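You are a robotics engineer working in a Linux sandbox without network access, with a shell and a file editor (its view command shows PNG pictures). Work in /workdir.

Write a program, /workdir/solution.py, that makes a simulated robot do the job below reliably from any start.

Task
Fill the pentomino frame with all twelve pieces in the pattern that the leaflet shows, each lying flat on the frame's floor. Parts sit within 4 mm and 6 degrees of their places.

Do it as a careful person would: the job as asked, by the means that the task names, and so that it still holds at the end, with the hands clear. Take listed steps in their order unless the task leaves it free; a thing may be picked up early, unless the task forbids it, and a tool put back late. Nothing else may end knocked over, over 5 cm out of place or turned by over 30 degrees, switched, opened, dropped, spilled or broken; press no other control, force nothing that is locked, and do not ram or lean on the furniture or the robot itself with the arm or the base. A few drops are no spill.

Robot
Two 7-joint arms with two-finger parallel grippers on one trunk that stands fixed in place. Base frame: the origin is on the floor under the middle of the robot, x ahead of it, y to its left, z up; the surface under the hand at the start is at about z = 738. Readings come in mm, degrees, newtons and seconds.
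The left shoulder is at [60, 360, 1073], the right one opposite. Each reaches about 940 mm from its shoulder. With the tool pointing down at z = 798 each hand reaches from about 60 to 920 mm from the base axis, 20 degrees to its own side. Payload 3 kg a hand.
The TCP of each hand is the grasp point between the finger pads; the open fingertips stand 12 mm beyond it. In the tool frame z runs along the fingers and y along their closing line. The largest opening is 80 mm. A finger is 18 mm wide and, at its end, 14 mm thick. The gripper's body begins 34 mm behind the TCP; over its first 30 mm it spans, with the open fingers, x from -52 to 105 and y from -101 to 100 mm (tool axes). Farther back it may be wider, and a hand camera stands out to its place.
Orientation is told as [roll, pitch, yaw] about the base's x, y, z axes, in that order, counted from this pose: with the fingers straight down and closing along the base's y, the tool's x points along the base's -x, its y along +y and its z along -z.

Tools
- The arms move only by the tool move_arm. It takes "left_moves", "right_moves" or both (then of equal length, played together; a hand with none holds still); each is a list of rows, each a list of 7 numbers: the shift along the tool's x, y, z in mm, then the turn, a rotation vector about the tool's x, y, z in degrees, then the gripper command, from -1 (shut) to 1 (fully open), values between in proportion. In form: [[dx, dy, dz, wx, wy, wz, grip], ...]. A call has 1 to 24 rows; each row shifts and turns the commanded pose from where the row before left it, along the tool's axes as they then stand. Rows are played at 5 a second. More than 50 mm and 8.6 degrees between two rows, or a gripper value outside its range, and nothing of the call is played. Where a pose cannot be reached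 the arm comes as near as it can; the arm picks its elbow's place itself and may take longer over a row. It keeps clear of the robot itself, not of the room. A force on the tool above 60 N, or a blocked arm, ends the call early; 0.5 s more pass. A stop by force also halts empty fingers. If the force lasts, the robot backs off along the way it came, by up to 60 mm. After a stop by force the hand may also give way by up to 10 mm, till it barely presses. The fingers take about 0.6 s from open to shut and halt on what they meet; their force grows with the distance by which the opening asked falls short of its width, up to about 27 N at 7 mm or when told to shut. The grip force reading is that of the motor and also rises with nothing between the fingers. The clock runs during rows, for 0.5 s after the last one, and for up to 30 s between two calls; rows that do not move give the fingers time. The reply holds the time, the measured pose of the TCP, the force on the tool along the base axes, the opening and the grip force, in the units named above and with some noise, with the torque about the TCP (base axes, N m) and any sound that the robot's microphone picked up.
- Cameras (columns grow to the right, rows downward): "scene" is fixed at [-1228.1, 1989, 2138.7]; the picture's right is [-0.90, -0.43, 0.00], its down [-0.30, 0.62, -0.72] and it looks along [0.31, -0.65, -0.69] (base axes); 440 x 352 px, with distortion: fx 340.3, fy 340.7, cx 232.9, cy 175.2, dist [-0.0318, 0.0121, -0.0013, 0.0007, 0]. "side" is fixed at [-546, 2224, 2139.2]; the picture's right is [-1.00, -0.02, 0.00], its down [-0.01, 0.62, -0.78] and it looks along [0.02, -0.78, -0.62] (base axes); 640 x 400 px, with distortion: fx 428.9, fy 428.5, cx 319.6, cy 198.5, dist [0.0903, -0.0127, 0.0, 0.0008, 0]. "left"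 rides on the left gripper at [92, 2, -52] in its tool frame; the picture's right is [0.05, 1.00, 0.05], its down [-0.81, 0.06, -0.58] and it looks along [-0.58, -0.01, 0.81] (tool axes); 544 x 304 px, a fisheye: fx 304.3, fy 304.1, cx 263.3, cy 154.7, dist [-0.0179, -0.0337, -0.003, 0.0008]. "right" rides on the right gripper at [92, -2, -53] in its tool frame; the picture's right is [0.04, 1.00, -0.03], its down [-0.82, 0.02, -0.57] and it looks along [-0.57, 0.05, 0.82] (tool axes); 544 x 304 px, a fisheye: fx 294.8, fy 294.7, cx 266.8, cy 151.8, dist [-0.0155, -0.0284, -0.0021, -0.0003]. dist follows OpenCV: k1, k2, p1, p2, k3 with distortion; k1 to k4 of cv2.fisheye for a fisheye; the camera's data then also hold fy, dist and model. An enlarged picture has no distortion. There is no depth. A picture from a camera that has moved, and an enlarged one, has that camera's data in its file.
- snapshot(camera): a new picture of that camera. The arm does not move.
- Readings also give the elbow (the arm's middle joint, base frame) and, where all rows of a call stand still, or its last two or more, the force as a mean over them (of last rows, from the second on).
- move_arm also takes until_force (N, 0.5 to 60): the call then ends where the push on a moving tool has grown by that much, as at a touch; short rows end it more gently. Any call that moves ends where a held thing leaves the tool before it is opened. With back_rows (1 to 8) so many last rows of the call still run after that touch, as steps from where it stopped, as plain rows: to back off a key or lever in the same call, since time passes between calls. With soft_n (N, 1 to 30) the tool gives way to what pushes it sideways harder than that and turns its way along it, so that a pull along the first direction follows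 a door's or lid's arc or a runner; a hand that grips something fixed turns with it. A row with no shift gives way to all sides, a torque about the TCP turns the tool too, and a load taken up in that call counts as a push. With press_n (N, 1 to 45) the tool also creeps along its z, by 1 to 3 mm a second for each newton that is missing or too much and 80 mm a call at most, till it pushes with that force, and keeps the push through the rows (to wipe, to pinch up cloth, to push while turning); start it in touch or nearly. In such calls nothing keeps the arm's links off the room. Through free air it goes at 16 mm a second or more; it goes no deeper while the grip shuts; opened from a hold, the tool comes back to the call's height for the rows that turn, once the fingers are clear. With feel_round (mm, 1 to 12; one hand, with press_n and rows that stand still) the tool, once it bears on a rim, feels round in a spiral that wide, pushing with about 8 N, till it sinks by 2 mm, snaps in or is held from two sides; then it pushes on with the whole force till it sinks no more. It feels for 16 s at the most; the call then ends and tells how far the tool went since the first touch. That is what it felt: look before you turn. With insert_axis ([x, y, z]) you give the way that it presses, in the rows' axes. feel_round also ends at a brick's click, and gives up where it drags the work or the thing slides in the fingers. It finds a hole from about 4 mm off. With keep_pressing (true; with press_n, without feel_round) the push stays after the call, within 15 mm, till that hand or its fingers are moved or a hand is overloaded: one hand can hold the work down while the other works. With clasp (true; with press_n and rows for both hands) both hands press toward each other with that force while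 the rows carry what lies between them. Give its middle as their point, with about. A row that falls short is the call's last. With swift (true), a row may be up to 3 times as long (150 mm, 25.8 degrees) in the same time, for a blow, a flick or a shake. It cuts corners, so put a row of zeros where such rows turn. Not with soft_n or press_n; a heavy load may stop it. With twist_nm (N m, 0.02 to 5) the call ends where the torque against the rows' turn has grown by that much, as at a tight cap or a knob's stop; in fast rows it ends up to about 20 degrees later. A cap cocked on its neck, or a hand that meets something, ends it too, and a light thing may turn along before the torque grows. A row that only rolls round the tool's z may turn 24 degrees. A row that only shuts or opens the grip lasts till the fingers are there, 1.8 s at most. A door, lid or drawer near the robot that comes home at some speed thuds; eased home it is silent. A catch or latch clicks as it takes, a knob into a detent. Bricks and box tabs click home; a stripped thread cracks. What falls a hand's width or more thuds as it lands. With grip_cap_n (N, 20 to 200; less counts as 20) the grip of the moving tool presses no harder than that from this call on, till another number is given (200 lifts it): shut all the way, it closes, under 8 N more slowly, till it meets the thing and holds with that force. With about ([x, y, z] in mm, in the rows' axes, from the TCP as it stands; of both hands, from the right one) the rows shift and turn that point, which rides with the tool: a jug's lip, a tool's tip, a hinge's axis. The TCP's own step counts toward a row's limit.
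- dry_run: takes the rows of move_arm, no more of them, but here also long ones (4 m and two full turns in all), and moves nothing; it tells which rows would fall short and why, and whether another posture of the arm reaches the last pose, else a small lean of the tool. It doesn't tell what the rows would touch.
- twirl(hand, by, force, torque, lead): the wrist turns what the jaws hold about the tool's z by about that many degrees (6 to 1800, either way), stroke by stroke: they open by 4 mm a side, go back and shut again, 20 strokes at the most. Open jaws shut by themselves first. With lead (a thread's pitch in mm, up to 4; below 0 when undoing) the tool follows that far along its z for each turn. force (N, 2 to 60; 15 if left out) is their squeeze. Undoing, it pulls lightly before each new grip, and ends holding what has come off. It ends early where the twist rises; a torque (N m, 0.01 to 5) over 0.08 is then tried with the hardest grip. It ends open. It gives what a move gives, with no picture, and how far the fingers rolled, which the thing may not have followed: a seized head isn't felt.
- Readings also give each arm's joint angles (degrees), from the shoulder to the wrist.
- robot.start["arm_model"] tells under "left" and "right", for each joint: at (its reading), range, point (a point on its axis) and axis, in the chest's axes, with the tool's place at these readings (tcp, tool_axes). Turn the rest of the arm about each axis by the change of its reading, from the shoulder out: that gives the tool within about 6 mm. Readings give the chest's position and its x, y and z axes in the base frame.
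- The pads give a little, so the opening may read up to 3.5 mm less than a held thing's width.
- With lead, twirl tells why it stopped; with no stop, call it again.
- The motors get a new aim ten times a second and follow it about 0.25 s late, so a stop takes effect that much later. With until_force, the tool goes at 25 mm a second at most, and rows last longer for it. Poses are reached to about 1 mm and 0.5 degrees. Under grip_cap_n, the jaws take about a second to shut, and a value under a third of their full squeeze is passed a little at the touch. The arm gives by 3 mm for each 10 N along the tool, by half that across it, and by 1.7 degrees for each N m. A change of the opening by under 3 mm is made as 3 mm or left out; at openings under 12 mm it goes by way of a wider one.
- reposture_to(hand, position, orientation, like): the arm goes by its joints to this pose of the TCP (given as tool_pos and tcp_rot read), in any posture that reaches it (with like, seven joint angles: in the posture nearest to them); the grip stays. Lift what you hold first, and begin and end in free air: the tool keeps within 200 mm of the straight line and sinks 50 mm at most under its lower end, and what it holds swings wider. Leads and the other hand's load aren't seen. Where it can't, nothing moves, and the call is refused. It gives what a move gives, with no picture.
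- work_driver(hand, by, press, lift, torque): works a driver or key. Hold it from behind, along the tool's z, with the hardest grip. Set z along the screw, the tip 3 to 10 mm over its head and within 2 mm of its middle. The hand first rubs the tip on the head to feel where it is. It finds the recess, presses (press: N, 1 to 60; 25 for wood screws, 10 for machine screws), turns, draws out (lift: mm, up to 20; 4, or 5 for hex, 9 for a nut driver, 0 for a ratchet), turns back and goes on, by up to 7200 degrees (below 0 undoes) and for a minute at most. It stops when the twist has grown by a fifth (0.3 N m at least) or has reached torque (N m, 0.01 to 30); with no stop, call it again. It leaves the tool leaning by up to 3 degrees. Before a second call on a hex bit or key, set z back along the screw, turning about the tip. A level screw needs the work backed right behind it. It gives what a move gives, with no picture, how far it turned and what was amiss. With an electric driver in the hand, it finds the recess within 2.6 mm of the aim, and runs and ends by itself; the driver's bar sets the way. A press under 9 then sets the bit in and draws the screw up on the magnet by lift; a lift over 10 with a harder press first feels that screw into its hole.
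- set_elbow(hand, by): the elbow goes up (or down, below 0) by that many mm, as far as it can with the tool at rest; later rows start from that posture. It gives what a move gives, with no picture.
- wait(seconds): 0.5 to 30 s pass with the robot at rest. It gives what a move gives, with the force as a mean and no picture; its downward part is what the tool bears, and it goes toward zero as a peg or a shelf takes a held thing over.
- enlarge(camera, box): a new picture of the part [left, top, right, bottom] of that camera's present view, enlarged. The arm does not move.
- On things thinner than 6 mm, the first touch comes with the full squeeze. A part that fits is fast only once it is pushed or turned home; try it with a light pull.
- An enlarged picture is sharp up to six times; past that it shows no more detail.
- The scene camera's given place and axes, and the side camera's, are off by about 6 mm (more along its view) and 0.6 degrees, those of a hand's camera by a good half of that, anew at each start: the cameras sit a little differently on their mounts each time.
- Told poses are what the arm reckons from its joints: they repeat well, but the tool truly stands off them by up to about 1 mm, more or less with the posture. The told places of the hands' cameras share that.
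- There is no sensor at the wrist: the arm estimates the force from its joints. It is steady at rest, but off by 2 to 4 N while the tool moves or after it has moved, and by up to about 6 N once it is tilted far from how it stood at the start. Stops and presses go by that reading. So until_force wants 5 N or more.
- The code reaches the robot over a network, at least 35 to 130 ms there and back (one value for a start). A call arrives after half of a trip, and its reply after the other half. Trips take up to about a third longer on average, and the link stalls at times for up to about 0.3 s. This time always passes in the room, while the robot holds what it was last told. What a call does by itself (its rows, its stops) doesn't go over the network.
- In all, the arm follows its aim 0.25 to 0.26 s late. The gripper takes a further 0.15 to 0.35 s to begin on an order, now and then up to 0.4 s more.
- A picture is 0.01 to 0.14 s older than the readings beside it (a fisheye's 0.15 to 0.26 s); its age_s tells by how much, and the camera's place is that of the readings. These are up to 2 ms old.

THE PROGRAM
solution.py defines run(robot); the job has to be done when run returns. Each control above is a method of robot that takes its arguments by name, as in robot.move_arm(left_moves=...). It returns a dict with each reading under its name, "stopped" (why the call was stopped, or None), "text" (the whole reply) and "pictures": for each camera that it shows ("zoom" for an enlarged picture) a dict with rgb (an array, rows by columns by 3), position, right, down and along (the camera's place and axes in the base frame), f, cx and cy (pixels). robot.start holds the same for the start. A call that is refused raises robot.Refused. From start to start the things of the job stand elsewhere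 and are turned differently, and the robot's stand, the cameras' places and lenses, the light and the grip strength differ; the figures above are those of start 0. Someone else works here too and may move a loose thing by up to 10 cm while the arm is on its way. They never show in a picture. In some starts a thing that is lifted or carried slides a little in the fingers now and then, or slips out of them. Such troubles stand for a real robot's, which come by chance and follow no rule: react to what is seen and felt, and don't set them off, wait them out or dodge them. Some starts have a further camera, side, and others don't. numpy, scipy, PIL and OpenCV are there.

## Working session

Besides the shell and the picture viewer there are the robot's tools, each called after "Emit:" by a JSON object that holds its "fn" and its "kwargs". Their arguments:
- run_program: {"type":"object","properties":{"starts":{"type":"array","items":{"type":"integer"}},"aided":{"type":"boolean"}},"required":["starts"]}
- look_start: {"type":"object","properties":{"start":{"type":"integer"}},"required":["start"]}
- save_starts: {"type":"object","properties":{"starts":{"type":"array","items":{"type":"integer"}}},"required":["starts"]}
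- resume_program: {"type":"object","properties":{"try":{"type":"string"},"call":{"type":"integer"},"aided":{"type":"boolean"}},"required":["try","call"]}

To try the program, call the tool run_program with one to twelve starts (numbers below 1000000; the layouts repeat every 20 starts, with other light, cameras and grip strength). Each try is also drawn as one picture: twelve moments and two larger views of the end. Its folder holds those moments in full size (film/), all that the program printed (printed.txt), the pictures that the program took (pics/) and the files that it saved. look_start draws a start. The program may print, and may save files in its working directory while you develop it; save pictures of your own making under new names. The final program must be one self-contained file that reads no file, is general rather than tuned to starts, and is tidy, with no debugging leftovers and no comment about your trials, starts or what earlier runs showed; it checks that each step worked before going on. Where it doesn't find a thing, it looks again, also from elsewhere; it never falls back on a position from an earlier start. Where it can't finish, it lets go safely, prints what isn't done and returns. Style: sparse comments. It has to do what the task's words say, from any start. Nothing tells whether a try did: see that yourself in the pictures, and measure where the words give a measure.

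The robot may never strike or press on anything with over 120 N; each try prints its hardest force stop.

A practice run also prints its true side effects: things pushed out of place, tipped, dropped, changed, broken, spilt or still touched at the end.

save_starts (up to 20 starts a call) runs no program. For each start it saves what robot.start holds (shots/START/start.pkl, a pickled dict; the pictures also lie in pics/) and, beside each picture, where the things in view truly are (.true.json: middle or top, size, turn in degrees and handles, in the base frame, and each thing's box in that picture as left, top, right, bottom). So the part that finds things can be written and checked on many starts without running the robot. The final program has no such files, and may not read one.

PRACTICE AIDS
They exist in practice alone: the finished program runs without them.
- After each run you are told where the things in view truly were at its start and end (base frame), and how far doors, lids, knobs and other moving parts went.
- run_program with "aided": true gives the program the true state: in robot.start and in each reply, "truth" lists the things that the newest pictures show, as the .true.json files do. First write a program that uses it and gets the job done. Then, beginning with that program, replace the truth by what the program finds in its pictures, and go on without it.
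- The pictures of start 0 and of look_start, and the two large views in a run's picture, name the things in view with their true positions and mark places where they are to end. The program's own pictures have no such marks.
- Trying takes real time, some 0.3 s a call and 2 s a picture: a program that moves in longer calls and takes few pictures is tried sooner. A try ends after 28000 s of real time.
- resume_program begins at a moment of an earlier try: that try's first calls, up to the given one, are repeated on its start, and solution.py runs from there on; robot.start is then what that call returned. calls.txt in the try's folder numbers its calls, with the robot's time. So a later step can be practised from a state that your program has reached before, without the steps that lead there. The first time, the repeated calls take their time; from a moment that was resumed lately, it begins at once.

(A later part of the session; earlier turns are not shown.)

```bash
cd /workdir && sed -n 1,560p solution.py
```

```text
"""Fills the pentomino frame in the pattern and order that the leaflet shows."""
import contextlib
import itertools

import cv2
import numpy as np
from scipy.ndimage import gaussian_filter1d
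from scipy.optimize import least_squares, linear_sum_assignment, linprog
from scipy.spatial.transform import Rotation

UP = np.array([0.0, 0.0, 1.0])
FINGERS_DOWN = np.diag([-1.0, 1.0, -1.0])


# Poses are 4 x 4 matrices in mm; angles are in degrees.

def pose(rotation=None, position=(0, 0, 0)):
    result = np.eye(4)
    if rotation is not None:
        result[:3, :3] = rotation
    result[:3, 3] = position
    return result


def inverse(t):
    return pose(t[:3, :3].T, -t[:3, :3].T @ t[:3, 3])


def apply(t, points):
    return np.asarray(points, float) @ t[:3, :3].T + t[:3, 3]


def turn(vector):
    return Rotation.from_rotvec(vector, degrees=True).as_matrix()


def turn_of(rotation):
    return Rotation.from_matrix(rotation[:3, :3]).as_rotvec(degrees=True)


def yawed(angle):
    return turn([0, 0, angle])


def yaw_of(t):
    return np.degrees(np.arctan2(t[1, 0], t[0, 0]))


def angle_between(a, b):
    return np.degrees(np.arccos(np.clip(unit(a) @ unit(b), -1, 1)))


def wrapped(angle):
    return (angle + 180) % 360 - 180


def unit(v):
    return v / (np.linalg.norm(v, axis=-1, keepdims=True) + 1e-12)


def shifted(t, by):
    return pose(t[:3, :3], t[:3, 3] + by)


def alike(a, b, distance, angle):
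    off = inverse(a) @ b
    return np.linalg.norm(off[:3, 3]) < distance and np.linalg.norm(turn_of(off)) < angle


def levelled(place, height):
    return pose(yawed(yaw_of(place)), [place[0, 3], place[1, 3], height])


def tool_rotation(yaw, pitch=0.0):
    return yawed(yaw) @ turn([0, pitch, 0]) @ FINGERS_DOWN


# Proportions of the puzzle, in cells. The size of a cell is measured by the cameras.
COLUMNS, ROWS = 10, 6
GAP = 0.03
PLAY = 0.03
WALL = 0.6
WALL_TOP = 1.1
FLOOR = 0.6
BEVEL = 0.048
BOARD_HALF = np.array([21.0, 8.5])
BOARD_MIDDLE = np.array([0.0, 3.73])
BOARD_HEIGHT = 0.7

SHAPES = {
    "F": ".## ##. .#.", "I": "#####", "L": "#### #...", "N": ".### ##..",
    "P": "### ##.", "T": "### .#. .#.", "U": "#.# ###", "V": "### ..# ..#",
    "W": ".## ##. #..", "X": ".#. ### .#.", "Y": "#### .#..", "Z": "##. .#. .##",
}
SIDES = ((1, 0), (0, 1), (-1, 0), (0, -1))
CUBE_TURNS = np.rint(Rotation.create_group("O").as_matrix())


def rays_blocked(points, eye, boxes):
    """Tells for each point whether one of the boxes lies between it and the eye."""
    way = eye - points
    rate = 1.0 / np.where(np.abs(way) < 1e-9, 1e-9, way)
    blocked = np.zeros(rate.shape[:-1], bool)
    for low, high in boxes:
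        a, b = (low - points) * rate, (high - points) * rate
        enter, leave = np.minimum(a, b).max(-1), np.maximum(a, b).min(-1)
        blocked |= (enter < leave) & (leave > 0) & (enter < 1)
    return blocked


def box_distance(points, boxes):
    """Signed distance from each point to the nearest box."""
    beyond = np.maximum(boxes[:, 0] - points[..., None, :], points[..., None, :] - boxes[:, 1])
    outside = np.linalg.norm(np.maximum(beyond, 0), axis=-1)
    return (outside + np.minimum(beyond.max(-1), 0)).min(-1)


def box_points(low, high, spacing):
    axes = [np.linspace(a, b, int(np.ceil((b - a) / spacing)) + 1) for a, b in zip(low, high)]
    return np.array(list(itertools.product(*axes)))


def finger_boxes(width):
    """What the gripper hides from its own camera, in tool axes."""
    half = width / 2
    boxes = [[[-36, -110, -120], [36, 110, -38]]]
    for low, high in (([-10, half - 1, -12], [10, half + 15.5, 13]),
                      ([-12, half + 1, -24], [12, half + 28, -4]),
                      ([-15, half + 8, -60], [15, half + 60, -14])):
        boxes += [[low, high], [[low[0], -high[1], low[2]], [high[0], -low[1], high[2]]]]
    return np.array(boxes, float)


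class Body:
    """A rigid thing: solid boxes, and points along its edges with the normals of both faces."""

    def __init__(self, boxes, points, first, second, bevel, trust):
        self.boxes = np.array(boxes, float)
        self.points, self.first, self.second = points, first, second
        self.bevel, self.trust = bevel, trust
        self.corners = np.vstack([box_points(low, high, 1e6) for low, high in self.boxes])

    def edges_seen(self, eye):
        """Where the rounded edges appear from the eye, which are in sight, and their faces' slant."""
        sight = unit(eye - self.points)
        a, b = (sight * self.first).sum(-1), (sight * self.second).sum(-1)
        both = self.first + self.second
        grazing = np.abs(b)[..., None] * self.first + np.abs(a)[..., None] * self.second
        outward = unit(np.where((a * b < 0)[..., None], grazing, both + self.second))
        points = self.points + self.bevel * (outward - both)
        seen = (np.maximum(a, b) > 0.02) & ~rays_blocked(self.points + 0.2 * both, eye, self.boxes)
        return points, seen, a, b


def sampled(edges, spacing):
    rows = []
    for start, end, first, second, trust in edges:
        start, end = np.array(start, float), np.array(end, float)
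        count = max(1, round(np.linalg.norm(end - start) / spacing))
        for share in (np.arange(count) + 0.5) / count:
            rows.append([*(start + share * (end - start)), *first, *second, trust])
    rows = np.array(rows, float)
    return rows[:, :3], rows[:, 3:6], rows[:, 6:9], rows[:, 9]


def piece_body(cells, size, per_cell=6):
    """The body of a piece, with its origin at its centre of mass."""
    middle = np.mean(cells, axis=0)
    half, up = size * (1 - GAP) / 2, UP * size / 2
    boxes, edges = [], []
    for x, y in cells:
        centre = np.array([x - middle[0], y - middle[1], 0]) * size
        reach = [size / 2 if (x + dx, y + dy) in cells else half for dx, dy in SIDES]
        boxes.append([centre - [reach[2], reach[3], size / 2], centre + [reach[0], reach[1], size / 2]])
        for dx, dy in SIDES:
            if (x + dx, y + dy) in cells:
                continue
            out, along = np.array([dx, dy, 0]), np.array([-dy, dx, 0])
            start, end = centre + (out - along) * half, centre + (out + along) * half
            edges += [(start + up, end + up, UP, out, 1), (start - up, end - up, -UP, out, 1)]
            if (x - dy, y + dx) not in cells:
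                edges.append((end - up, end + up, out, along, 1))
    points, first, second, trust = sampled(edges, size / per_cell)
    return Body(boxes, points, first, second, BEVEL * size, trust)


def frame_body(size):
    """The frame, with its origin under its middle, x along the columns and y along the rows."""
    inner = (np.array([COLUMNS / 2, ROWS / 2, 0]) + [PLAY, PLAY, 0]) * size
    outer = inner + np.array([WALL, WALL, 0]) * size
    top, floor = UP * WALL_TOP * size, UP * FLOOR * size
    boxes, edges = [[-outer, outer + floor]], []
    for dx, dy in SIDES:
        out, along = np.array([dx, dy, 0]), np.array([-dy, dx, 0])
        ends = np.array([out * inner - along * outer, (out + along) * outer + top])
        boxes.append([ends.min(0), ends.max(0)])
        edges += [((out - along) * outer + top, (out + along) * outer + top, UP, out, 1),
                  ((out - along) * inner + top, (out + along) * inner + top, UP, -out, 1),
                  ((out - along) * inner + floor, (out + along) * inner + floor, UP, -out, 0.1)]
    points, first, second, trust = sampled(edges, size / 5)
    return Body(boxes, points, first, second, 0.0, trust)


FREE = (20, 20, 20, 30, 30, 30)


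def camera_pose(picture):
    u, _, v = np.linalg.svd(np.array([picture["right"], picture["down"], picture["along"]]).T)
    return pose(u @ v, picture["position"])


class View:
    """An enlarged, hence undistorted, picture from a hand's camera."""

    def __init__(self, picture, tool, width, correction):
        self.rgb = np.asarray(picture["rgb"], np.float32)[..., :3]
        self.focal = picture["f"]
        self.centre = np.array([picture["cx"], picture["cy"]]) - 0.25
        self.told = camera_pose(picture)
        self.camera = self.told @ correction
        self.tool = tool
        self.fingers = finger_boxes(width)
        self.carried = []
        self.board = None

    @property
    def eye(self):
        return self.camera[:3, 3]

    def project(self, points):
        local = apply(inverse(self.camera), points)
        return self.focal * local[..., :2] / np.maximum(local[..., 2:], 1.0) + self.centre

    def off_centre(self, point):
        return np.linalg.norm(self.project(point) - self.centre)

    def pixels_per_mm(self, point):
        return self.focal / max(apply(inverse(self.camera), point)[2], 20.0)

    def colours(self, pixels):
        grid = np.clip(pixels, -1e4, 1e4).astype(np.float32).reshape(len(pixels), -1, 2)
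        found = cv2.remap(self.rgb, grid, None, cv2.INTER_LINEAR, borderMode=cv2.BORDER_REPLICATE)
        return found.reshape(*pixels.shape[:-1], 3)

    def shows(self, points, others=()):
        pixels = self.project(points)
        inside = ((pixels > 3) & (pixels < np.array(self.rgb.shape[1::-1]) - 4)).all(-1)
        for place, boxes in ((self.tool, self.fingers), *self.carried, *others):
            back = inverse(place)
            inside &= ~rays_blocked(apply(back, points), apply(back, self.eye), boxes)
        return inside


def tones(rgb):
    """Log brightness and two log colour ratios, weighted so that hue counts more than shade."""
    r, g, b = np.moveaxis(np.log(np.asarray(rgb, np.float32) + 14), -1, 0)
    return np.stack([(r + g + b) / 3, 1.3 * (r - g), 0.65 * (r + g) - 1.3 * b], -1)


def edge_marks(view, body, place, reach, others):
    """Searches the picture across each visible edge point; gives the three best steps of each."""
    points, seen, a, b = body.edges_seen(apply(inverse(place), view.eye))
    below = body.points + 0.1 * body.second - 2.5 * body.first * (a * b > 0)[:, None]
    seen &= view.shows(apply(place, points), others) & view.shows(apply(place, below), others)
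    if seen.sum() < 4:
        return None
    slant = np.minimum(a, b)[seen]
    points, world = points[seen], apply(place, points[seen])
    pixels = view.project(world)
    along = unit(view.project(world + np.cross(body.first, body.second)[seen] @ place[:3, :3].T) - pixels)
    across = along[:, ::-1] * [1, -1]
    span = max(2.0, reach * view.pixels_per_mm(world.mean(0)))
    steps = np.arange(-np.ceil(span) - 2, np.ceil(span) + 2.1, 0.5)
    grid = (pixels[:, None, None] + steps[:, None, None] * across[:, None, None]
            + np.linspace(-2, 2, 5)[:, None] * along[:, None, None])
    profile = view.colours(grid).mean(2)
    slope = 2 * gaussian_filter1d(profile, 1.4, axis=1, order=1)
    slope -= 0.5 * slope.mean(-1, keepdims=True)
    steep = np.linalg.norm(slope, axis=-1)
    left, middle, right = steep[:, :-2], steep[:, 1:-1], steep[:, 2:]
    contrast = middle / (profile[:, 1:-1].mean(-1) + 25)
    peak = (middle > left) & (middle >= right) & (np.abs(steps[1:-1]) <= span)
    offset = steps[1:-1] + 0.25 * (left - right) / np.minimum(left - 2 * middle + right, -1e-6)
    strength = peak * contrast ** 2 / (contrast ** 2 + 0.015 ** 2)
    strength *= np.minimum(1, 1.6 * contrast / ((contrast * peak).max(1, keepdims=True) + 1e-9))
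    best = np.argsort(-strength, axis=1)[:, :3]
    return {
        "view": view, "points": points, "across": across,
        "lines": (pixels * across).sum(1)[:, None] + np.take_along_axis(offset * peak, best, 1),
        "strength": np.take_along_axis(strength, best, 1),
        "trust": body.trust[seen] * np.where(slant < -0.02, 1.0, 0.25), "span": span,
    }


class Fit:
    def __init__(self, place, support=0.0, count=0):
        self.place, self.support, self.count = place, support, count


def by_support(fit):
    return fit.support


def fit_edges(views, body, guess, reaches, freedom=FREE, others=()):
    """Moves a body until its edges lie on those of the pictures.

    freedom is the expected error of the guess along and about the body's axes.
    """
    place, stiffness = guess, 1.0 / np.square(freedom, dtype=float)
    for reach in reaches:
        marks = [m for m in (edge_marks(v, body, place, reach, others) for v in views) if m]
        if not marks:
            return Fit(guess)
        for narrowing in (0.7, 0.5, 0.35, 0.25):
            moved = inverse(guess) @ place
            normal, pull = np.diag(stiffness), -stiffness * np.r_[moved[:3, 3], turn_of(moved)]
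            supported = total = 0.0
            for m in marks:
                view = m["view"]
                to_camera = inverse(view.camera) @ place
                local = apply(to_camera, m["points"])
                depth = np.maximum(local[:, 2:], 10.0)
                flat = (local[:, :2] / depth * m["across"]).sum(1)
                misses = m["lines"] - (view.focal * flat + m["across"] @ view.centre)[:, None]
                weights = m["strength"] / (1 + (misses / max(1.0, narrowing * m["span"])) ** 2) ** 2
                choice = weights.argmax(1)[:, None]
                miss, weight, strength = (np.take_along_axis(x, choice, 1)[:, 0]
                                          for x in (misses, weights, m["strength"]))
                by_shift = (view.focal / depth * np.c_[m["across"], -flat]) @ to_camera[:3, :3]
                slopes = np.c_[by_shift, np.radians(np.cross(m["points"], by_shift))]
                weighted = slopes.T * weight * m["trust"] / max(1.0, 0.25 * m["span"]) ** 2
                normal += weighted @ slopes
                pull += weighted @ miss
                tolerance = 0.8 + 0.25 * view.focal / depth[:, 0]
                supported += (m["trust"] * strength * (np.abs(miss) < tolerance)).sum()
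                total += m["trust"].sum()
            step = np.linalg.solve(normal, pull)
            place = place @ pose(turn(step[3:]), step[:3])
    return Fit(place, supported / total, total)


class Chart:
    """A picture redrawn on a plane, with one map of edge strength for each direction."""

    DIRECTIONS = 12

    def __init__(self, view, plane, half, step, others=()):
        self.view, self.plane, self.step = view, plane, step
        self.half = np.ceil(np.asarray(half) / step).astype(int)
        xs, ys = (np.arange(-n, n + 1) * step for n in self.half)
        self.world = apply(plane, np.stack(np.meshgrid(xs, ys, [0.0]), -1)[:, :, 0])
        self.valid = view.shows(self.world, others)
        self.rgb = np.mean([view.colours(view.project(self.world + plane[:3, :2] @ nudge * step / 3))
                            for nudge in np.array(SIDES)], axis=0)
        self.tones = tones(self.rgb)
        gx, gy = (cv2.Scharr(self.tones, cv2.CV_32F, *d, scale=1 / 32) for d in ((1, 0), (0, 1)))
        xx, yy, xy = (gx * gx).sum(-1), (gy * gy).sum(-1), (gx * gy).sum(-1)
        strength = (xx + yy) / (xx + yy + 0.06 ** 2)
        facing = np.arctan2(2 * xy, xx - yy) / 2
        self.maps = []
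        for k in range(self.DIRECTIONS):
            aligned = strength * np.sin(facing - k * np.pi / self.DIRECTIONS) ** 8
            aligned = np.where(self.valid, aligned, 0.3).astype(np.float32)
            self.maps.append(cv2.GaussianBlur(aligned, (0, 0), 0.7))

    def marks(self, points, directions, weights):
        """Template entries (map, column, row, weight) for edge points given in the plane's axes."""
        kinds = np.rint(np.arctan2(directions[:, 1], directions[:, 0]) / np.pi * self.DIRECTIONS)
        return self.spots(points, kinds.astype(int) % self.DIRECTIONS, weights)

    def spots(self, points, kinds, weights):
        columns, rows = np.rint(points[:, :2] / self.step).astype(int).T.tolist()
        kinds, weights = (np.broadcast_to(x, len(points)).tolist() for x in (kinds, weights))
        return list(zip(kinds, columns, rows, weights))

    def scores(self, templates, extra=(), within=None):
        """Each template's score at each place up to some way from the middle, and those places."""
        margin = max(max(abs(m[1]), abs(m[2])) for template in templates for m in template)
        maps = [np.pad(m, margin) for m in (*self.maps, *extra)]
        left, top = (0, 0) if within is None else np.maximum(self.half - round(within / self.step), 0)
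        height, width = self.valid.shape[0] - 2 * top, self.valid.shape[1] - 2 * left
        scores = np.zeros((len(templates), height, width), np.float32)
        for score, template in zip(scores, templates):
            for kind, column, row, weight in template:
                x, y = margin + left + column, margin + top + row
                cv2.scaleAdd(maps[kind][y:y + height, x:x + width], weight, score, score)
        return scores.reshape(len(templates), -1), self.world[top:top + height, left:left + width].reshape(-1, 3)

    def match(self, templates, extra=(), within=None):
        """The best score, its place and the template's number, for each template; best first."""
        scores, places = self.scores(templates, extra, within)
        return [(scores[k].max(), places[scores[k].argmax()], k) for k in np.argsort(-scores.max(1))]

    def peaks(self, templates, extra, count, apart):
        """As match, but for the best few places that lie well apart."""
        scores, places = self.scores(templates, extra)
        best = scores.max(0)
        for _ in range(count):
            k = best.argmax()
            yield best[k], places[k], scores[:, k].argmax()
            best[np.linalg.norm(places - places[k], axis=1) < apart] = -1


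def find_frame(view, size, guess, half, yaws):
    """The frame as one picture shows it on a chart round a guess, supposing cells of the given size."""
    body, top = frame_body(size), UP * WALL_TOP * size
    chart = Chart(view, pose(None, guess[:3, 3] + top), half, max(half) / 100)
    rim = np.flatnonzero(body.trust == 1)[::3]
    points, directions = body.points[rim], np.cross(body.first, body.second)[rim]
    choices = list(itertools.product([yawed(yaw_of(guess) + yaw) for yaw in yaws], np.arange(0.9, 1.11, 0.02)))
    templates = [chart.marks(scale * points @ r.T, directions @ r.T, 1 / len(rim)) for r, scale in choices]
    best = Fit(guess)
    for _, point, number in chart.match(templates)[:20]:
        if best.support < 0.95:
            rotation, scale = choices[number]
            start = pose(rotation, view.eye + (point - view.eye) / scale - top)
            best = max(best, fit_edges([view], body, start, (5, 3, 2, 1), (20, 20, 20, 0.2, 0.2, 5)), key=by_support)
    return fit_edges([view], body, best.place, (1.5, 1, 1))


def calibrate(sightings, touches, size):
    """Finds each camera's mounting error, the frame's pose and the cell size.

    A sighting is (hand, the camera's told pose, the frame's pose in the camera for that size).
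    A touch is a height at which the fingertips met the frame's floor.
    """
    hands = sorted({hand for hand, _, _ in sightings})
    first = sightings[0][1] @ sightings[0][2]

    def unpack(x):
        errors = {hand: pose(turn(e[3:]), e[:3]) for hand, e in zip(hands, x[5:].reshape(-1, 6))}
        return errors, pose(yawed(x[3]), x[:3]), size * x[4]

    def offsets(x):
        errors, frame, _ = unpack(x)
        return [inverse(frame) @ told @ errors[hand] @ pose(seen[:3, :3], seen[:3, 3] * x[4])
                for hand, told, seen in sightings]

    def misses(x):
        return np.concatenate([(x[5:].reshape(-1, 6) / [4, 4, 4, 0.6, 0.6, 0.6]).ravel(), [(x[4] - 1) / 0.03],
                               (np.array(touches) - x[2] - FLOOR * size * x[4]) / 0.15,
                               *[np.r_[off[:3, 3] / 0.4, turn_of(off) / 0.1] for off in offsets(x)]])

    start = np.r_[first[:3, 3], yaw_of(first), 1.0, np.zeros(6 * len(hands))]
    best = least_squares(misses, start, loss="soft_l1", f_scale=2.0, x_scale="jac").x
    strays = [np.linalg.norm(off[:3, 3]) for off in offsets(best)]
    if max(strays) > 2.5 and len(sightings) > 3:
        return calibrate([s for s, stray in zip(sightings, strays) if stray < max(strays)], touches, size)
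    return unpack(best)


# The leaflet leans behind the board. Its panels run in rows of five: the empty frame,
# one step for each piece, the finished puzzle, and last the plan from above.
LEAFLET_SLOPE = 62.5
LEAFLET_SET_BACK = 22.0
PANEL = np.array([80.0, 85.0])
PLAN_WIDTH = 72.5
PLAN_IN_CELLS = np.array([COLUMNS, ROWS]) + 2 * (WALL + PLAY)


def plan_body():
    half = np.r_[PLAN_IN_CELLS / PLAN_IN_CELLS[0] * PLAN_WIDTH / 2, 0]
    sides = [(np.array([dx, dy, 0]), np.array([-dy, dx, 0])) for dx, dy in SIDES]
    edges = [((out - along) * half, (out + along) * half, UP, out, 1) for out, along in sides]
    points, first, second, trust = sampled(edges, 3.0)
    return Body([[-half - UP, half]], points, first, second, 0.0, trust)


def against_paper(chart):
    """The chart's colours as shares of the white of the paper nearby."""
    reach = round(70 / chart.step)
    white = cv2.dilate(cv2.blur(chart.rgb * chart.valid[..., None], (3, 3)), np.ones((reach, reach)))
    return chart.rgb / np.maximum(cv2.blur(white, (reach // 2, reach // 2)), 20)


def find_plan(view, sheet):
    """The pose of the plan from above: a dark, upright rectangle with paper all round it."""
    chart = Chart(view, sheet @ pose(None, (0, 130, 0)), (360, 150), 1.5)
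    paper = np.clip(3 * against_paper(chart).min(-1) - 1.4, 0, 1).astype(np.float32)
    body = plan_body()
    weight, kind = 0.5 / len(body.points), Chart.DIRECTIONS
    choices = list(itertools.product((-3, 0, 3), np.arange(0.9, 1.11, 0.025)))
    templates = []
    for tilt, scale in choices:
        points = scale * body.points @ yawed(tilt).T
        templates.append(chart.marks(points, np.cross(body.first, body.second), weight)
                         + chart.spots(points + 2 * body.second, kind, weight)
                         + chart.spots(points - 2 * body.second, kind, -weight))
    score, point, number = chart.match(templates, [paper])[0]
    tilt, scale = choices[number]
    if score < 0.6:
        return None
    return pose(sheet[:3, :3] @ yawed(tilt), view.eye + (point - view.eye) / scale)


def placements():
    for name, drawing in SHAPES.items():
        cells = np.array([(x, y) for y, row in enumerate(drawing.split())
                          for x, mark in enumerate(row) if mark == "#"])
        forms = set()
        for order, sx, sy in itertools.product((1, -1), repeat=3):
            form = cells[:, ::order] * (sx, sy)
            forms.add(tuple(sorted(map(tuple, (form - form.min(0)).tolist()))))
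        for form in sorted(forms):
            width, height = np.max(form, axis=0)
            for dx, dy in itertools.product(range(COLUMNS - width), range(ROWS - height)):
                yield name, [(x + dx, y + dy) for x, y in form]


def read_pattern(view, plan):
    """The cells of each piece: the tiling whose pieces are most even in colour. None if unclear."""
    fit = fit_edges([view], plan_body(), plan, (2.5, 1.5, 1, 0.5), (3, 3, 10, 5, 5, 3))
    grid = np.stack(np.meshgrid(np.arange(COLUMNS), np.arange(ROWS), [0], indexing="ij"), -1)
    spots = grid - [(COLUMNS - 1) / 2, (ROWS - 1) / 2, 0] + box_points([-0.2, -0.2, 0], [0.2, 0.2, 0], 0.1)
    pixels = view.project(apply(fit.place, spots * PLAN_WIDTH / PLAN_IN_CELLS[0]))
    shades = np.median(tones(view.colours(pixels)), axis=2)
    options = list(placements())
    covers = np.zeros((COLUMNS * ROWS + len(SHAPES), len(options)))
    strays = np.zeros((len(options), 5))
    for number, (name, cells) in enumerate(options):
        xs, ys = np.array(cells).T
        covers[xs * ROWS + ys, number] = covers[COLUMNS * ROWS + list(SHAPES).index(name), number] = 1
        strays[number] = np.linalg.norm(shades[xs, ys] - np.median(shades[xs, ys], axis=0), axis=1)
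    tiling = linprog(np.minimum(strays, 0.3).sum(1), A_eq=covers, b_eq=np.ones(len(covers)),
                     bounds=(0, 1), integrality=np.ones(len(options)), options={"time_limit": 20})
    if tiling.x is None or (strays[tiling.x > 0.5] > 0.2).sum() > 3:
        return None
    return dict(options[number] for number in np.flatnonzero(tiling.x > 0.5))


def read_steps(view, plan, pattern):
    """The pieces in the order of the steps, each with its printed tone.

    A step shows its new piece in full colour and the earlier ones pale.
    """
    middle = np.r_[PANEL * [-2, 1], 0]
    chart = Chart(view, plan @ pose(None, middle), PANEL * [2.5, 1.5], 1.0)
    shades = tones(200 * against_paper(chart))

    def patch(point, half):
        x, y = np.rint((point - middle[:2]) / chart.step).astype(int) + chart.half
        return np.s_[max(y - half, 0):y + half + 1, max(x - half, 0):x + half + 1]

    names, printed = list(pattern), []
    for name in names:
        points = (np.array(pattern[name]) - [(COLUMNS - 1) / 2, (ROWS - 1) / 2]) * PLAN_WIDTH / PLAN_IN_CELLS[0]
        printed.append(np.median([shades[patch(point, 1)] for point in points], axis=(0, 1, 2)))
    likeness = np.exp(-np.sum((shades[:, :, None] - np.array(printed)) ** 2, -1) / (2 * 0.2 ** 2))
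    likeness = cv2.blur(likeness.astype(np.float32), (3, 7))
    scores = [likeness[patch(PANEL * [k % 5 - 4, 2 - k // 5] + [0, 2], 28)].max((0, 1))
              for k in range(1, len(names) + 1)]
    _, order = linear_sum_assignment(np.array(scores), maximize=True)
    return {names[k]: printed[k] for k in order}


# A piece's tone against the grey board is about its printed tone less this.
PRINT_TO_BOARD = np.array([4.58, 0.08, 0.12])
SURE, LIKELY = 0.8, 0.62

# How far edges are searched for in each round of a fit, in mm.
```

```bash
cd /workdir && sed -n 561,1115p solution.py
```

```text
ROUGH = (4, 3, 2, 1.2, 0.8)
CLOSE = (5, 3, 2, 1.2, 0.8, 0.6)
FINE = (1.2, 0.8, 0.5)


class Piece:
    def __init__(self, name, cells, printed, size):
        self.name, self.cells, self.size = name, cells, size
        self.tone = printed - PRINT_TO_BOARD
        self.body = piece_body(cells, size)
        self.sketch = piece_body(cells, size, 3)
        middle = np.mean(cells, axis=0)
        self.centres = np.c_[(cells - middle) * size, np.zeros(len(cells))]
        self.home = pose(None, np.r_[middle - [(COLUMNS - 1) / 2, (ROWS - 1) / 2], FLOOR + 0.5] * size)
        self.symmetries = [pose(r) for r in CUBE_TURNS
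                           if (box_distance(self.centres @ r.T, self.body.boxes) < -0.45 * size).all()]
        self.place = self.last_place = None
        self.seat = None
        self.not_at = []
        self.tries = 0
        self.stuck = False

    def is_home(self):
        return self.seat is not None and alike(self.seat, self.home, 3.1, 4)

    def faces(self):
        """One rotation for each distinct side that can be up, the proper side first."""
        found = []
        for vector in ([0, 0, 0], [180, 0, 0], [90, 0, 0], [-90, 0, 0], [0, 90, 0], [0, -90, 0]):
            up = turn(vector)[2]
            if not any(np.allclose(r[2] @ s[:3, :3], up) for r in found for s in self.symmetries):
                found.append(turn(vector))
        return found

    def flips_needed(self, up):
        """How often the piece has to be tipped over once it has settled with this direction up."""
        axis = np.abs(up).argmax()
        side = np.sign(up[axis])
        if any(twin[2, axis] == side for twin in self.symmetries):
            return 0
        if axis == 2:
            return 2
        heights = self.centres[:, axis] * side
        feet = self.centres[heights < heights.min() + 1, 1 - axis]
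        return 1 if feet.min() < 0.35 * self.size and feet.max() > -0.35 * self.size else 3

    def top_faces(self, place):
        """The middles of the topmost cube faces, those nearest to the centre of mass first."""
        axis = np.abs(place[2, :3]).argmax()
        up = np.eye(3)[axis] * np.sign(place[2, axis])
        top = self.centres[self.centres @ up > (self.centres @ up).max() - 1]
        return apply(place, sorted(top, key=np.linalg.norm) + up * self.size / 2)

    def beside(self, side):
        """The cells that border on the piece's home on one side; they may lie outside the frame."""
        return {(x + side[0], y + side[1]) for x, y in self.cells} - set(self.cells)

    def nearest_twin(self, place, rotation):
        """Of the poses that look the same as place, the one turned most like rotation."""
        return max((place @ s for s in self.symmetries), key=lambda t: np.trace(rotation.T @ t[:3, :3]))

    def top_spots(self, rotation):
        """Points on the cube faces that look upward."""
        axis = np.abs(rotation[2]).argmax()
        spread = np.roll(box_points([0.51, -0.28, -0.28], [0.51, 0.28, 0.28], 1), axis, axis=1)
        spots = self.centres[:, None] + spread * np.sign(rotation[2, axis]) * self.size
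        return spots.reshape(-1, 3)

    def likeness(self, shades, board):
        off = (shades - board - self.tone) / np.array([0.45, 0.3, 0.36]) / (0.75 + 0.4 * np.linalg.norm(self.tone[1:]))
        return np.exp(-0.5 * (off ** 2).sum(-1)).astype(np.float32)

    def colour_map(self, chart):
        return np.where(chart.valid, self.likeness(chart.tones, chart.view.board), np.float32(0.15))

    def template(self, chart, rotation, eye):
        """How the piece looks on a level chart through its top; eye is relative to the piece."""
        def charted(points):
            points = points @ rotation.T
            return eye + (points - eye) * (self.size / 2 - eye[2]) / (points[:, 2:] - eye[2])

        body, own_eye = self.sketch, rotation.T @ eye
        points, seen, a, b = body.edges_seen(own_eye)
        weights = np.where(a * b < 0, 1.0, 0.4)[seen]
        flat = charted(points[seen])
        along = charted((points + np.cross(body.first, body.second))[seen]) - flat
        inside, outside = self.top_spots(rotation), (points + 4 * (body.first + body.second))[seen][::2]
        inside, outside = (p[~rays_blocked(own_eye + (p - own_eye) * depth, own_eye, body.boxes)]
                           for p, depth in ((inside, 1), (outside, 2)))
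        return (chart.marks(flat, along, weights / weights.sum())
                + chart.spots(charted(inside), Chart.DIRECTIONS, 0.6 / max(len(inside), 1))
                + chart.spots(charted(outside), Chart.DIRECTIONS, -0.35 / max(len(outside), 1)))


def blending(view, body, place, others):
    """The share of a body's outline beyond which its own tone goes on, as it does along a longer thing."""
    eye = apply(inverse(place), view.eye)
    points, seen, a, b = body.edges_seen(eye)
    outward = unit(np.cross(np.cross(body.first, body.second), points - eye))
    outward *= np.sign((outward * (body.first + body.second)).sum(1))[:, None]
    samples = points + np.array([-3.0, 3.5, 8.0])[:, None, None] * outward
    seen &= (a * b < 0) & view.shows(apply(place, points), others)
    seen &= ~rays_blocked(2 * samples[1] - eye, eye, body.boxes)
    shades = tones(view.colours(view.project(apply(place, samples))))
    contrast = np.linalg.norm(shades[1:] - shades[0], axis=-1).max(0)
    return np.exp(-(contrast[seen] / 0.12) ** 2).sum() / max(seen.sum(), 1)


def fit_piece(views, piece, guess, reaches, freedom=FREE, others=()):
    """Fits a piece's edges, and marks the fit down unless its top is of the piece's one colour."""
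    fit = fit_edges(views, piece.body, guess, reaches, freedom, others)
    spots = apply(fit.place, piece.top_spots(fit.place[:3, :3]))
    patch = box_points([-1.5, -1.5, 0], [1.5, 1.5, 0], 1)
    shades = np.vstack([tones(view.colours(view.project(spots[:, None] + patch)).mean(1))
                        [view.shows(spots, [(fit.place, piece.body.boxes), *others])] for view in views])
    if len(shades) < 3 or fit.count < 8:
        return Fit(fit.place)
    usual = np.median(shades, axis=0)
    strays = np.linalg.norm((shades - usual) * [0.7, 1, 1], axis=1) > 0.2 + 0.12 * np.linalg.norm(usual[1:])
    # From near by the edges tell enough; a sheen or the hand's shadow should not count for much.
    weight = 0.3 if np.linalg.norm(fit.place[:3, 3] - views[0].eye) < 250 else 0.8
    fit.support *= (1 - weight * strays.mean()) * min(1.0, 0.35 + 3 * piece.likeness(usual, views[0].board) ** weight)
    return fit


def fit_loose(view, piece, guess, reaches=ROUGH, freedom=FREE, others=()):
    """Fits a piece that lies by itself, and so has to stand out all round."""
    fit = fit_piece([view], piece, guess, reaches, freedom, others)
    fit.support *= max(0.68, 1 - 5 * blending(view, piece.body, fit.place, others))
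    return fit


def pose_near(view, piece, point, face, others):
    """The best fit of a piece that lies near a point with one side up, level or leaning."""
    chart = Chart(view, pose(None, point), (80, 80), 2.0, others)
    middle = point - UP * piece.size / 2
    leans = [np.eye(3)] + [turn(yawed(way) @ [lean, 0, 0]) for lean, step in ((17, 60), (33, 40))
                           for way in range(0, 360, step)]
    colour = piece.colour_map(chart)

    def ranked(rotations):
        found = chart.match([piece.template(chart, r, view.eye - middle) for r in rotations], [colour], 28)
        return [pose(rotations[number], spot - UP * piece.size / 2) for _, spot, number in found]

    level = ranked([yawed(yaw) @ face for yaw in range(0, 360, 8)])
    guesses = ranked([lean @ guess[:3, :3] for guess in level[:14] for lean in leans])
    return max((fit_loose(view, piece, guess, others=others) for guess in guesses[:6]), key=by_support)


def slid_poses(view, piece):
    """Likely poses of a level piece that has been pushed aside a little."""
    chart = Chart(view, pose(None, piece.place[:3, 3] + UP * piece.size / 2), (85, 85), 2.0)
    rotations = [yawed(yaw) @ piece.place[:3, :3] for yaw in range(-28, 29, 4)]
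    templates = [piece.template(chart, r, view.eye - piece.place[:3, 3]) for r in rotations]
    return [pose(rotations[number], spot - UP * piece.size / 2)
            for _, spot, number in chart.match(templates, [piece.colour_map(chart)], 34)[:4]]


def by_outline(charts, piece, face, others):
    """Fits of a piece with one side up where its outline matches best, each with its view; quick ones first."""
    rotations = [yawed(yaw) @ face for yaw in np.arange(0, 360, 7.5)]
    templates = [piece.template(charts[0], r, 1e4 * UP) for r in rotations]
    spots = [(*spot, chart.view) for chart in charts
             for spot in chart.peaks(templates, [piece.colour_map(chart)], 5, 40)]
    spots = sorted(spots, key=lambda spot: -spot[0])[:10]
    for _, point, number, view in spots:
        yield fit_loose(view, piece, pose(rotations[number], point - UP * piece.size / 2), others=others), view
    for _, point, _, view in spots[:6]:
        yield pose_near(view, piece, point, face, others), view


def proper_sightings(charts, piece, others):
    """Fits of a piece where it last lay, and then elsewhere with its proper side up."""
    if piece.last_place is not None:
        view = min((chart.view for chart in charts), key=lambda v: v.off_centre(piece.last_place[:3, 3]))
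        yield fit_loose(view, piece, piece.last_place, others=others), view
    yield from by_outline(charts, piece, np.eye(3), others)


def odd_sightings(charts, piece, others):
    """Fits of a piece on any side where it last was or where its colour stands out, and then upside down."""
    spots = []
    for chart in charts:
        around = tones(cv2.medianBlur(chart.rgb.astype(np.uint8), 41))
        distinct = chart.valid * (1 - np.exp(-((chart.tones - around) ** 2).sum(-1) / 0.18 ** 2))
        patches = cv2.blur(cv2.erode(distinct * np.sqrt(piece.colour_map(chart)), np.ones((5, 5))), (9, 9))
        spots += [(*spot, chart.view) for spot in chart.peaks([[(Chart.DIRECTIONS, 0, 0, 1.0)]], [patches], 4, 40)]
    spots = [(point, view) for _, point, _, view in sorted(spots, key=lambda spot: -spot[0])[:7]]
    if piece.last_place is not None:
        below = [(np.r_[piece.last_place[:2, 3], chart.plane[2, 3]], chart.view) for chart in charts]
        spots = sorted(below, key=lambda spot: spot[1].off_centre(spot[0]))[:2] + spots
    for point, view in spots:
        yield max((pose_near(view, piece, point, face, others) for face in piece.faces()), key=by_support), view
    yield from by_outline(charts, piece, turn([180, 0, 0]), others)


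def board_tone(view, frame, size):
    """The tone of the grey board in a picture, which tells the light and the camera's cast."""
    points = box_points(np.r_[BOARD_MIDDLE - BOARD_HALF + 1, 0], np.r_[BOARD_MIDDLE + BOARD_HALF - 1, 0], 0.7)
    points = apply(frame, size * points[(np.abs(points[:, :2]) > PLAN_IN_CELLS / 2 + 1).any(1)])
    points = points[view.shows(points)]
    if len(points) < 25:
        return None
    return np.median(tones(view.colours(view.project(points))), axis=0)


FINGERTIP = 12.0
FULL_OPENING = 80.0
APPROACH = 22.0
FOLDED_JOINTS = [0, -35, 0, 105, 0, 110, 0]


class Setback(Exception):
    """A step did not work; the piece is looked for and tried again."""


# A fit that degenerates counts as a setback too.
TROUBLE = (Setback, ValueError, cv2.error)


def finger_points(width):
    half = width / 2
    one = np.vstack([box_points([-9, half, -4], [9, half + 14, FINGERTIP], 8),
                     box_points([-10, half + 4, -20], [10, half + 28, -20], 12),
                     box_points([-12, half + 14, -32], [12, half + 44, -32], 15)])
    return np.vstack([one, one * [1, -1, 1]])


# The gripper's body, its camera and the wrist, in tool axes.
HAND_POINTS = np.vstack([box_points([-45, -101, -34], [45, 101, -34], 19),
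                         box_points([-52, -103, -95], [52, 103, -55], 55),
                         box_points([66, -24, -34], [106, 24, -34], 16),
                         box_points([120, -24, -90], [120, 24, -55], 18),
                         box_points([-55, -55, -270], [55, 55, -130], 70)])


def hand_points(width):
    return np.vstack([finger_points(width), HAND_POINTS])


def swept_hand(width):
    return np.vstack([hand_points(width) - [0, 0, back] for back in (0, APPROACH / 2, APPROACH)])


SHUT_HAND = hand_points(0)


def lean_and_yaw(tool):
    """Splits the tool's rotation into a lean off the vertical and a yaw."""
    back = -tool[:3, 2]
    lean = unit(np.cross(UP, back)) * angle_between(UP, back)
    return lean, yaw_of(turn(-lean) @ tool[:3, :3] @ FINGERS_DOWN)


def fingertips_at(point, rotation):
    """The tool's pose at which the lowest edge of the shut fingers lies on a point."""
    edge = [-9 * np.sign(round(rotation[2, 0], 1)), 0, FINGERTIP]
    return pose(rotation, point - rotation @ edge)


def lean_of(tool):
    return angle_between(UP, -tool[:3, 2])


class Arm:
    def __init__(self, robot, hand):
        self.robot, self.hand = robot, hand
        self.side = 1 if hand == "left" else -1
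        self.read(robot.start)
        self.aim = self.tool
        self.opening = FULL_OPENING
        self.lens = robot.start["pictures"][hand]
        self.mount = inverse(self.tool) @ camera_pose(self.lens)
        self.correction = np.eye(4)
        self.board = None
        self.out_of_reach = []
        self.keep_above = 0.0
        model = robot.start["arm_model"][hand]
        joints = np.array(model["point"])
        self.shoulder = joints[0] + robot.start["chest position"]
        self.folded = pose(tool_rotation(0), self.shoulder + [307, 0, 308])
        self.upper_arm, self.forearm = np.linalg.norm(joints[[3, 5]] - joints[[0, 3]], axis=1)
        self.crook = np.arccos(abs(unit(joints[5] - joints[3]) @ model["axis"][4]))
        wrist = np.array(model["tool_axes"]) @ (joints[5] - model["tcp"])
        self.wrist_back, self.wrist_aside = abs(wrist[2]), np.hypot(wrist[0], wrist[1])
        self.roll_middle = self.side * np.mean(model["range"][6])
        self.roll_half = np.ptp(model["range"][6]) / 2

    def read(self, reply):
        rotation = Rotation.from_euler("xyz", reply[self.hand + "_tcp_rot"], degrees=True).as_matrix()
        self.tool = pose(rotation @ FINGERS_DOWN, reply[self.hand + "_tool_pos"])
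        self.width = reply[self.hand + "_width"]
        self.elbow = np.array(reply[self.hand + "_elbow"])
        self.twist = abs(reply[self.hand + "_joint angles"][2])

    def outward(self, position):
        way = position - self.shoulder
        return np.degrees(np.arctan2(way[1], way[0]))

    def easy_yaw(self, position):
        """The yaw at which the last joint stands in the middle of its range."""
        return self.outward(position) + self.roll_middle

    def posture(self, tool):
        """With the elbow up: the wrist from the shoulder, the wrist's link, and how far it is bent."""
        axis = tool[:3, 2]
        forearm = flange = tool[:3, 3] - self.wrist_back * axis - self.shoulder
        bend = 90.0
        for _ in range(3):
            link = unit(forearm - (forearm @ axis) * axis)
            wrist = flange - self.wrist_aside * link
            length, out = np.linalg.norm(wrist), unit(wrist * [1, 1, 0])
            spread = (self.forearm ** 2 + length ** 2 - self.upper_arm ** 2) / (2 * self.forearm * length)
            slope = np.arcsin(-wrist[2] / length) + np.arccos(min(spread, 1)) + self.crook
            forearm = np.cos(slope) * out - np.sin(slope) * UP
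            bend = min(bend, np.degrees(np.arcsin(-axis @ (np.sin(slope) * out + np.cos(slope) * UP))))
        return wrist, link, bend

    def spare(self, tool):
        """How much stretch (mm), roll and bend of the wrist (degrees) the arm has left at a pose.

        A wrist that is nearly straight can lean the tool sideways only by swinging the elbow out.
        """
        wrist, link, bend = self.posture(tool)
        sideways = np.degrees(np.arcsin(abs(tool[:3, 2] @ unit(np.cross(UP, wrist)))))
        upright = wrapped(lean_and_yaw(tool)[1] - self.easy_yaw(tool[:3, 3]))
        roll = -np.degrees(np.arctan2(link @ tool[:3, 1], -link @ tool[:3, 0])) - self.roll_middle
        roll = max(abs(upright), abs(upright + wrapped(roll - upright)))
        stretch = self.upper_arm + self.forearm - np.linalg.norm(wrist)
        return stretch, self.roll_half - roll - 0.3 * sideways, bend - sideways * min(0.4, stretch / 300)

    def underside(self, tool):
        """The height of the wrist's housing, which comes low when the tool leans far."""
        wrist, link, _ = self.posture(tool)
        return self.shoulder[2] + wrist[2] - 130 * abs(np.cross(tool[:3, 2], link)[2]) - 55

    def reaches(self, tool, margin=8):
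        stretch, roll, bend = self.spare(tool)
        return (stretch > margin and roll > 14 and bend > 4 and self.underside(tool) > self.keep_above
                and not any(alike(tool, failed, 45, 15) for failed in self.out_of_reach))

    def raise_elbow(self):
        """Brings the elbow back over the arm, away from the room, if it has drifted aside."""
        if abs(unit(np.cross(UP, self.posture(self.tool)[0])) @ (self.elbow - self.shoulder)) > 55:
            with contextlib.suppress(self.robot.Refused):
                self.read(self.robot.set_elbow(hand=self.hand, by=200))

    def fold(self):
        """Folds the arm up high by its joints, which also undoes their drift."""
        try:
            self.read(self.robot.reposture_to(hand=self.hand, position=self.folded[:3, 3].tolist(),
                                              orientation=[0, 0, 0], like=FOLDED_JOINTS))
            self.aim = self.folded if alike(self.folded, self.tool, 3, 1.5) else self.tool
        except self.robot.Refused:
            for goal in self.way(self.aim, self.folded, 45)[::-6][::-1]:
                self.raise_elbow()
                self.move(goal)

    def way(self, start, goal, step):
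        """Poses from start to goal that roll the wrist the way its range allows."""
        ends = []
        for tool in (start, goal):
            (lean, yaw), easy = lean_and_yaw(tool), self.easy_yaw(tool[:3, 3])
            ends.append(np.r_[tool[:3, 3], lean, easy + wrapped(yaw - easy)])
        change = ends[1] - ends[0]
        if abs(change[6]) > 340:
            change[6] = wrapped(change[6])
        count = int(max(np.linalg.norm(change[:3]) / step, np.linalg.norm(change[3:]) / 7.5)) + 1
        while True:
            states = ends[0] + np.linspace(0, 1, count + 1)[:, None] * change
            poses = [pose(turn(s[3:6]) @ tool_rotation(s[6]), s[:3]) for s in states]
            if all(np.linalg.norm(turn_of(inverse(a) @ b)) < 8.4 for a, b in zip(poses, poses[1:])):
                return poses[1:]
            count += 1

    def move(self, *goals, step=45.0, rest=0, **options):
        """Goes through the goals and then rests some rows. Returns why it stopped early, if so."""
        poses = [self.aim]
        for goal in goals:
            poses += self.way(poses[-1], goal, step)
        poses += [poses[-1]] * rest
        grip = 2 * self.opening / FULL_OPENING - 1
        changes = [inverse(a) @ b for a, b in zip(poses, poses[1:])]
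        rows = [np.round([*c[:3, 3], *turn_of(c), grip], 4).tolist() for c in changes]
        first = 0
        while first < len(rows):
            leaning = [angle_between(poses[first][:3, 2], p[:3, 2]) > 21 for p in poses[first + 1:first + 25]]
            last = first + [*leaning, True].index(True)
            if first:
                self.raise_elbow()
            try:
                reply = self.robot.move_arm(**{self.hand + "_moves": rows[first:last]}, **options)
            except self.robot.Refused as refusal:
                self.aim = self.tool
                return f"the move was refused ({refusal})"
            self.read(reply)
            if reply["stopped"]:
                self.aim = self.tool
                return reply["stopped"]
            first = last
        length = np.linalg.norm((poses[-1] - poses[0])[:3, 3])
        if not alike(poses[-1], self.tool, 4 + 0.008 * length, 2.5):
            self.aim = self.tool
            return "the arm fell short of its pose"
        # The commanded pose is not reported, so the estimate of it follows the readings.
        off = inverse(poses[-1]) @ self.tool
        self.aim = poses[-1] @ pose(turn(0.15 * turn_of(off)), min(0.15 + length / 700, 0.8) * off[:3, 3])
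        return None

    def go(self, *goals, **options):
        stopped = self.move(*goals, **options)
        if stopped:
            raise Setback(stopped)

    def set_fingers(self, opening):
        opening = float(np.clip(opening, 0, FULL_OPENING))
        self.opening = opening
        for _ in range(3):
            before = self.width
            self.move(rest=1)
            if abs(self.width - opening) < 1.5 or abs(self.width - before) < 0.3:
                break

    def facing(self, point, distance, yaw, pitch, above_middle):
        """The tool's pose at which its camera sees a point so many degrees above the picture's middle."""
        rotation = tool_rotation(yaw, pitch)
        seen = apply(self.mount, turn([above_middle, 0, 0]) @ UP * distance)
        return pose(rotation, point - rotation @ seen)

    def view(self, points=None):
        """An enlarged picture of the given points, or of the middle of the camera's field."""
        lens = self.lens
        height, width = np.shape(lens["rgb"])[:2]
        low, high = np.array([0.13 * width, 0]), np.array([0.87 * width, height])
        if points is not None:
            local = apply(inverse(self.tool @ self.mount @ self.correction), points)
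            local[:, 2] = np.maximum(local[:, 2], 1.0)
            matrix = np.array([[lens["f"], 0, lens["cx"]], [0, lens["f"], lens["cy"]], [0, 0, 1.0]])
            pixels = cv2.fisheye.distortPoints((local[:, :2] / local[:, 2:])[None], matrix,
                                               np.array(lens["dist"], float))[0]
            first = np.clip(pixels.min(0) - 8, low, high - 70)
            low, high = first, np.clip(pixels.max(0) + 8, first + 70, high)
        try:
            picture = self.robot.enlarge(camera=self.hand, box=[int(v) for v in (*low, *high)])["pictures"]["zoom"]
        except self.robot.Refused as refusal:
            raise Setback(f"the picture was refused ({refusal})") from refusal
        return View(picture, camera_pose(picture) @ inverse(self.mount), self.width, self.correction)


# Only the top of a piece is pinched, so that the fingers stay above its neighbours in the frame.
PINCH_DEPTH = 6.0
FIRM_DEPTH = 11.0


class Grasp:
    def __init__(self, on_piece, width, off_centre):
        self.on_piece, self.width, self.off_centre = on_piece, width, off_centre


class Hold:
    """A piece in the fingers. in_hand is its pose in tool axes; it may hang lower by slack."""

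    def __init__(self, arm, piece, in_hand):
        self.arm, self.piece, self.in_hand = arm, piece, in_hand
        self.width, self.slack = arm.width, 0.0

    def place(self):
        return self.arm.tool @ self.in_hand

    def tool_for(self, place, height=0.0):
        return shifted(place, height * UP) @ inverse(self.in_hand)

    def depth(self):
        """How far the fingertips reach below the piece's top."""
        tips = apply(inverse(self.in_hand), [[-9, 0, FINGERTIP], [9, 0, FINGERTIP]])
        return self.piece.size / 2 - tips[:, 2].min()


def grasps_of(piece, place, depth, swings=(0,)):
    """Tool poses, in the piece's axes, at which both pads bear on opposite faces of its top layer."""
    size = piece.size
    found = []
    for axes in CUBE_TURNS:
        if (place[:3, :3] @ axes)[2, 2] > -0.6:
            continue
        cells = piece.centres @ axes
        top = cells[cells[:, 2] < cells[:, 2].min() + 1]
        lanes = np.unique(np.round(top[:, 0], 3))
        for x in (lanes[:, None] + [-2.5, 0, 2.5, size / 2]).ravel():
            near = top[np.abs(top[:, 0] - x) < size / 2 + 11]
            ends = near[:, 1].min(), near[:, 1].max()
            covered = np.clip(size / 2 + 9 - np.abs(near[:, 0] - x), 0, 18)
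            bearing = min(covered[np.abs(near[:, 1] - end) < 1].sum() for end in ends)
            width = ends[1] - ends[0] + size * (1 - GAP)
            if bearing < 15 or width > FULL_OPENING - 12:
                continue
            pivot = pose(axes) @ pose(None, [x, np.mean(ends), top[0, 2] - size / 2 + depth - 6])
            for swing in swings:
                tool = pivot @ pose(turn([0, swing, 0])) @ pose(None, [0, 0, 6 - FINGERTIP])
                fingers = apply(tool, np.vstack([finger_points(width + 4), hand_points(width + 16)]))
                if box_distance(fingers, piece.body.boxes).min() > 1.2:
                    found.append(Grasp(tool, width, np.hypot(x, np.mean(ends))))
    return found


def clearance(points, solids, enough=12.0):
    """The least distance from the points to any of the solids, given as (pose, boxes)."""
    least = enough
    for place, boxes in solids:
        local = apply(inverse(place), points)
        near = ((local > boxes[:, 0].min(0) - enough) & (local < boxes[:, 1].max(0) + enough)).all(1)
        if near.any():
            least = min(least, box_distance(local[near], boxes).min())
    return least


FLIP_COST = 150
PITCHES = np.arange(-54, 55, 2.0)
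UP_AT_PITCH = np.array([tool_rotation(0, pitch)[2] for pitch in PITCHES])


def layings(piece, in_hand, width):
    """The tool's pitches at which a piece can be laid on a level top, as (cost, pitch), best first."""
    lowest = (apply(in_hand, piece.body.corners) @ UP_AT_PITCH.T).min(0)
    free = (hand_points(width + 12) @ UP_AT_PITCH.T).min(0) > lowest + 2.5
    found = []
    for pitch, up in zip(PITCHES[free], UP_AT_PITCH[free] @ in_hand[:3, :3]):
        flips, tilt = piece.flips_needed(up), np.degrees(np.arccos(min(np.abs(up).max(), 1)))
        found.append((FLIP_COST * (flips if tilt < (10 if flips == 1 else 30) else 3) + 2 * tilt, pitch))
    return sorted(found)


def side_gaps(piece, seat, solids, shifts=np.zeros(3)):
    """The gaps at the ends of each side of a piece at seat, or at each of some shifts from it."""
    rim = piece.body.points[piece.body.first[:, 2] > 0.5].reshape(-1, 6, 3)
    rim = np.vstack([1.07 * rim[:, 0] - 0.07 * rim[:, -1], 1.07 * rim[:, -1] - 0.07 * rim[:, 0]])
    points = apply(seat, rim * [1, 1, 0]) + shifts[..., None, :]
    gaps = [box_distance(apply(inverse(place), points), boxes) for place, boxes in solids]
    return np.min([np.full(points.shape[:-1], 10.0), *gaps], axis=0)


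def roomiest(piece, solids):
    """The pose near the piece's home at which it passes the solids most easily."""
    shifts = box_points([-6, -6, 0], [6, 6, 0], 0.5)
    room = np.minimum(side_gaps(piece, piece.home, solids, shifts).min(-1), 2.0)
    start = shifts[np.argmax(room - 0.02 * np.linalg.norm(shifts, axis=1))]

    def seat(x):
        return piece.home @ pose(yawed(x[2]), [x[0], x[1], 0])

    def crowding(x):
        return np.r_[np.exp(-np.maximum(side_gaps(piece, seat(x), solids), -3) / 0.5), 0.015 * x * [1, 1, 6]]

    return seat(least_squares(crowding, start + 0.01, diff_step=1e-3).x)
```

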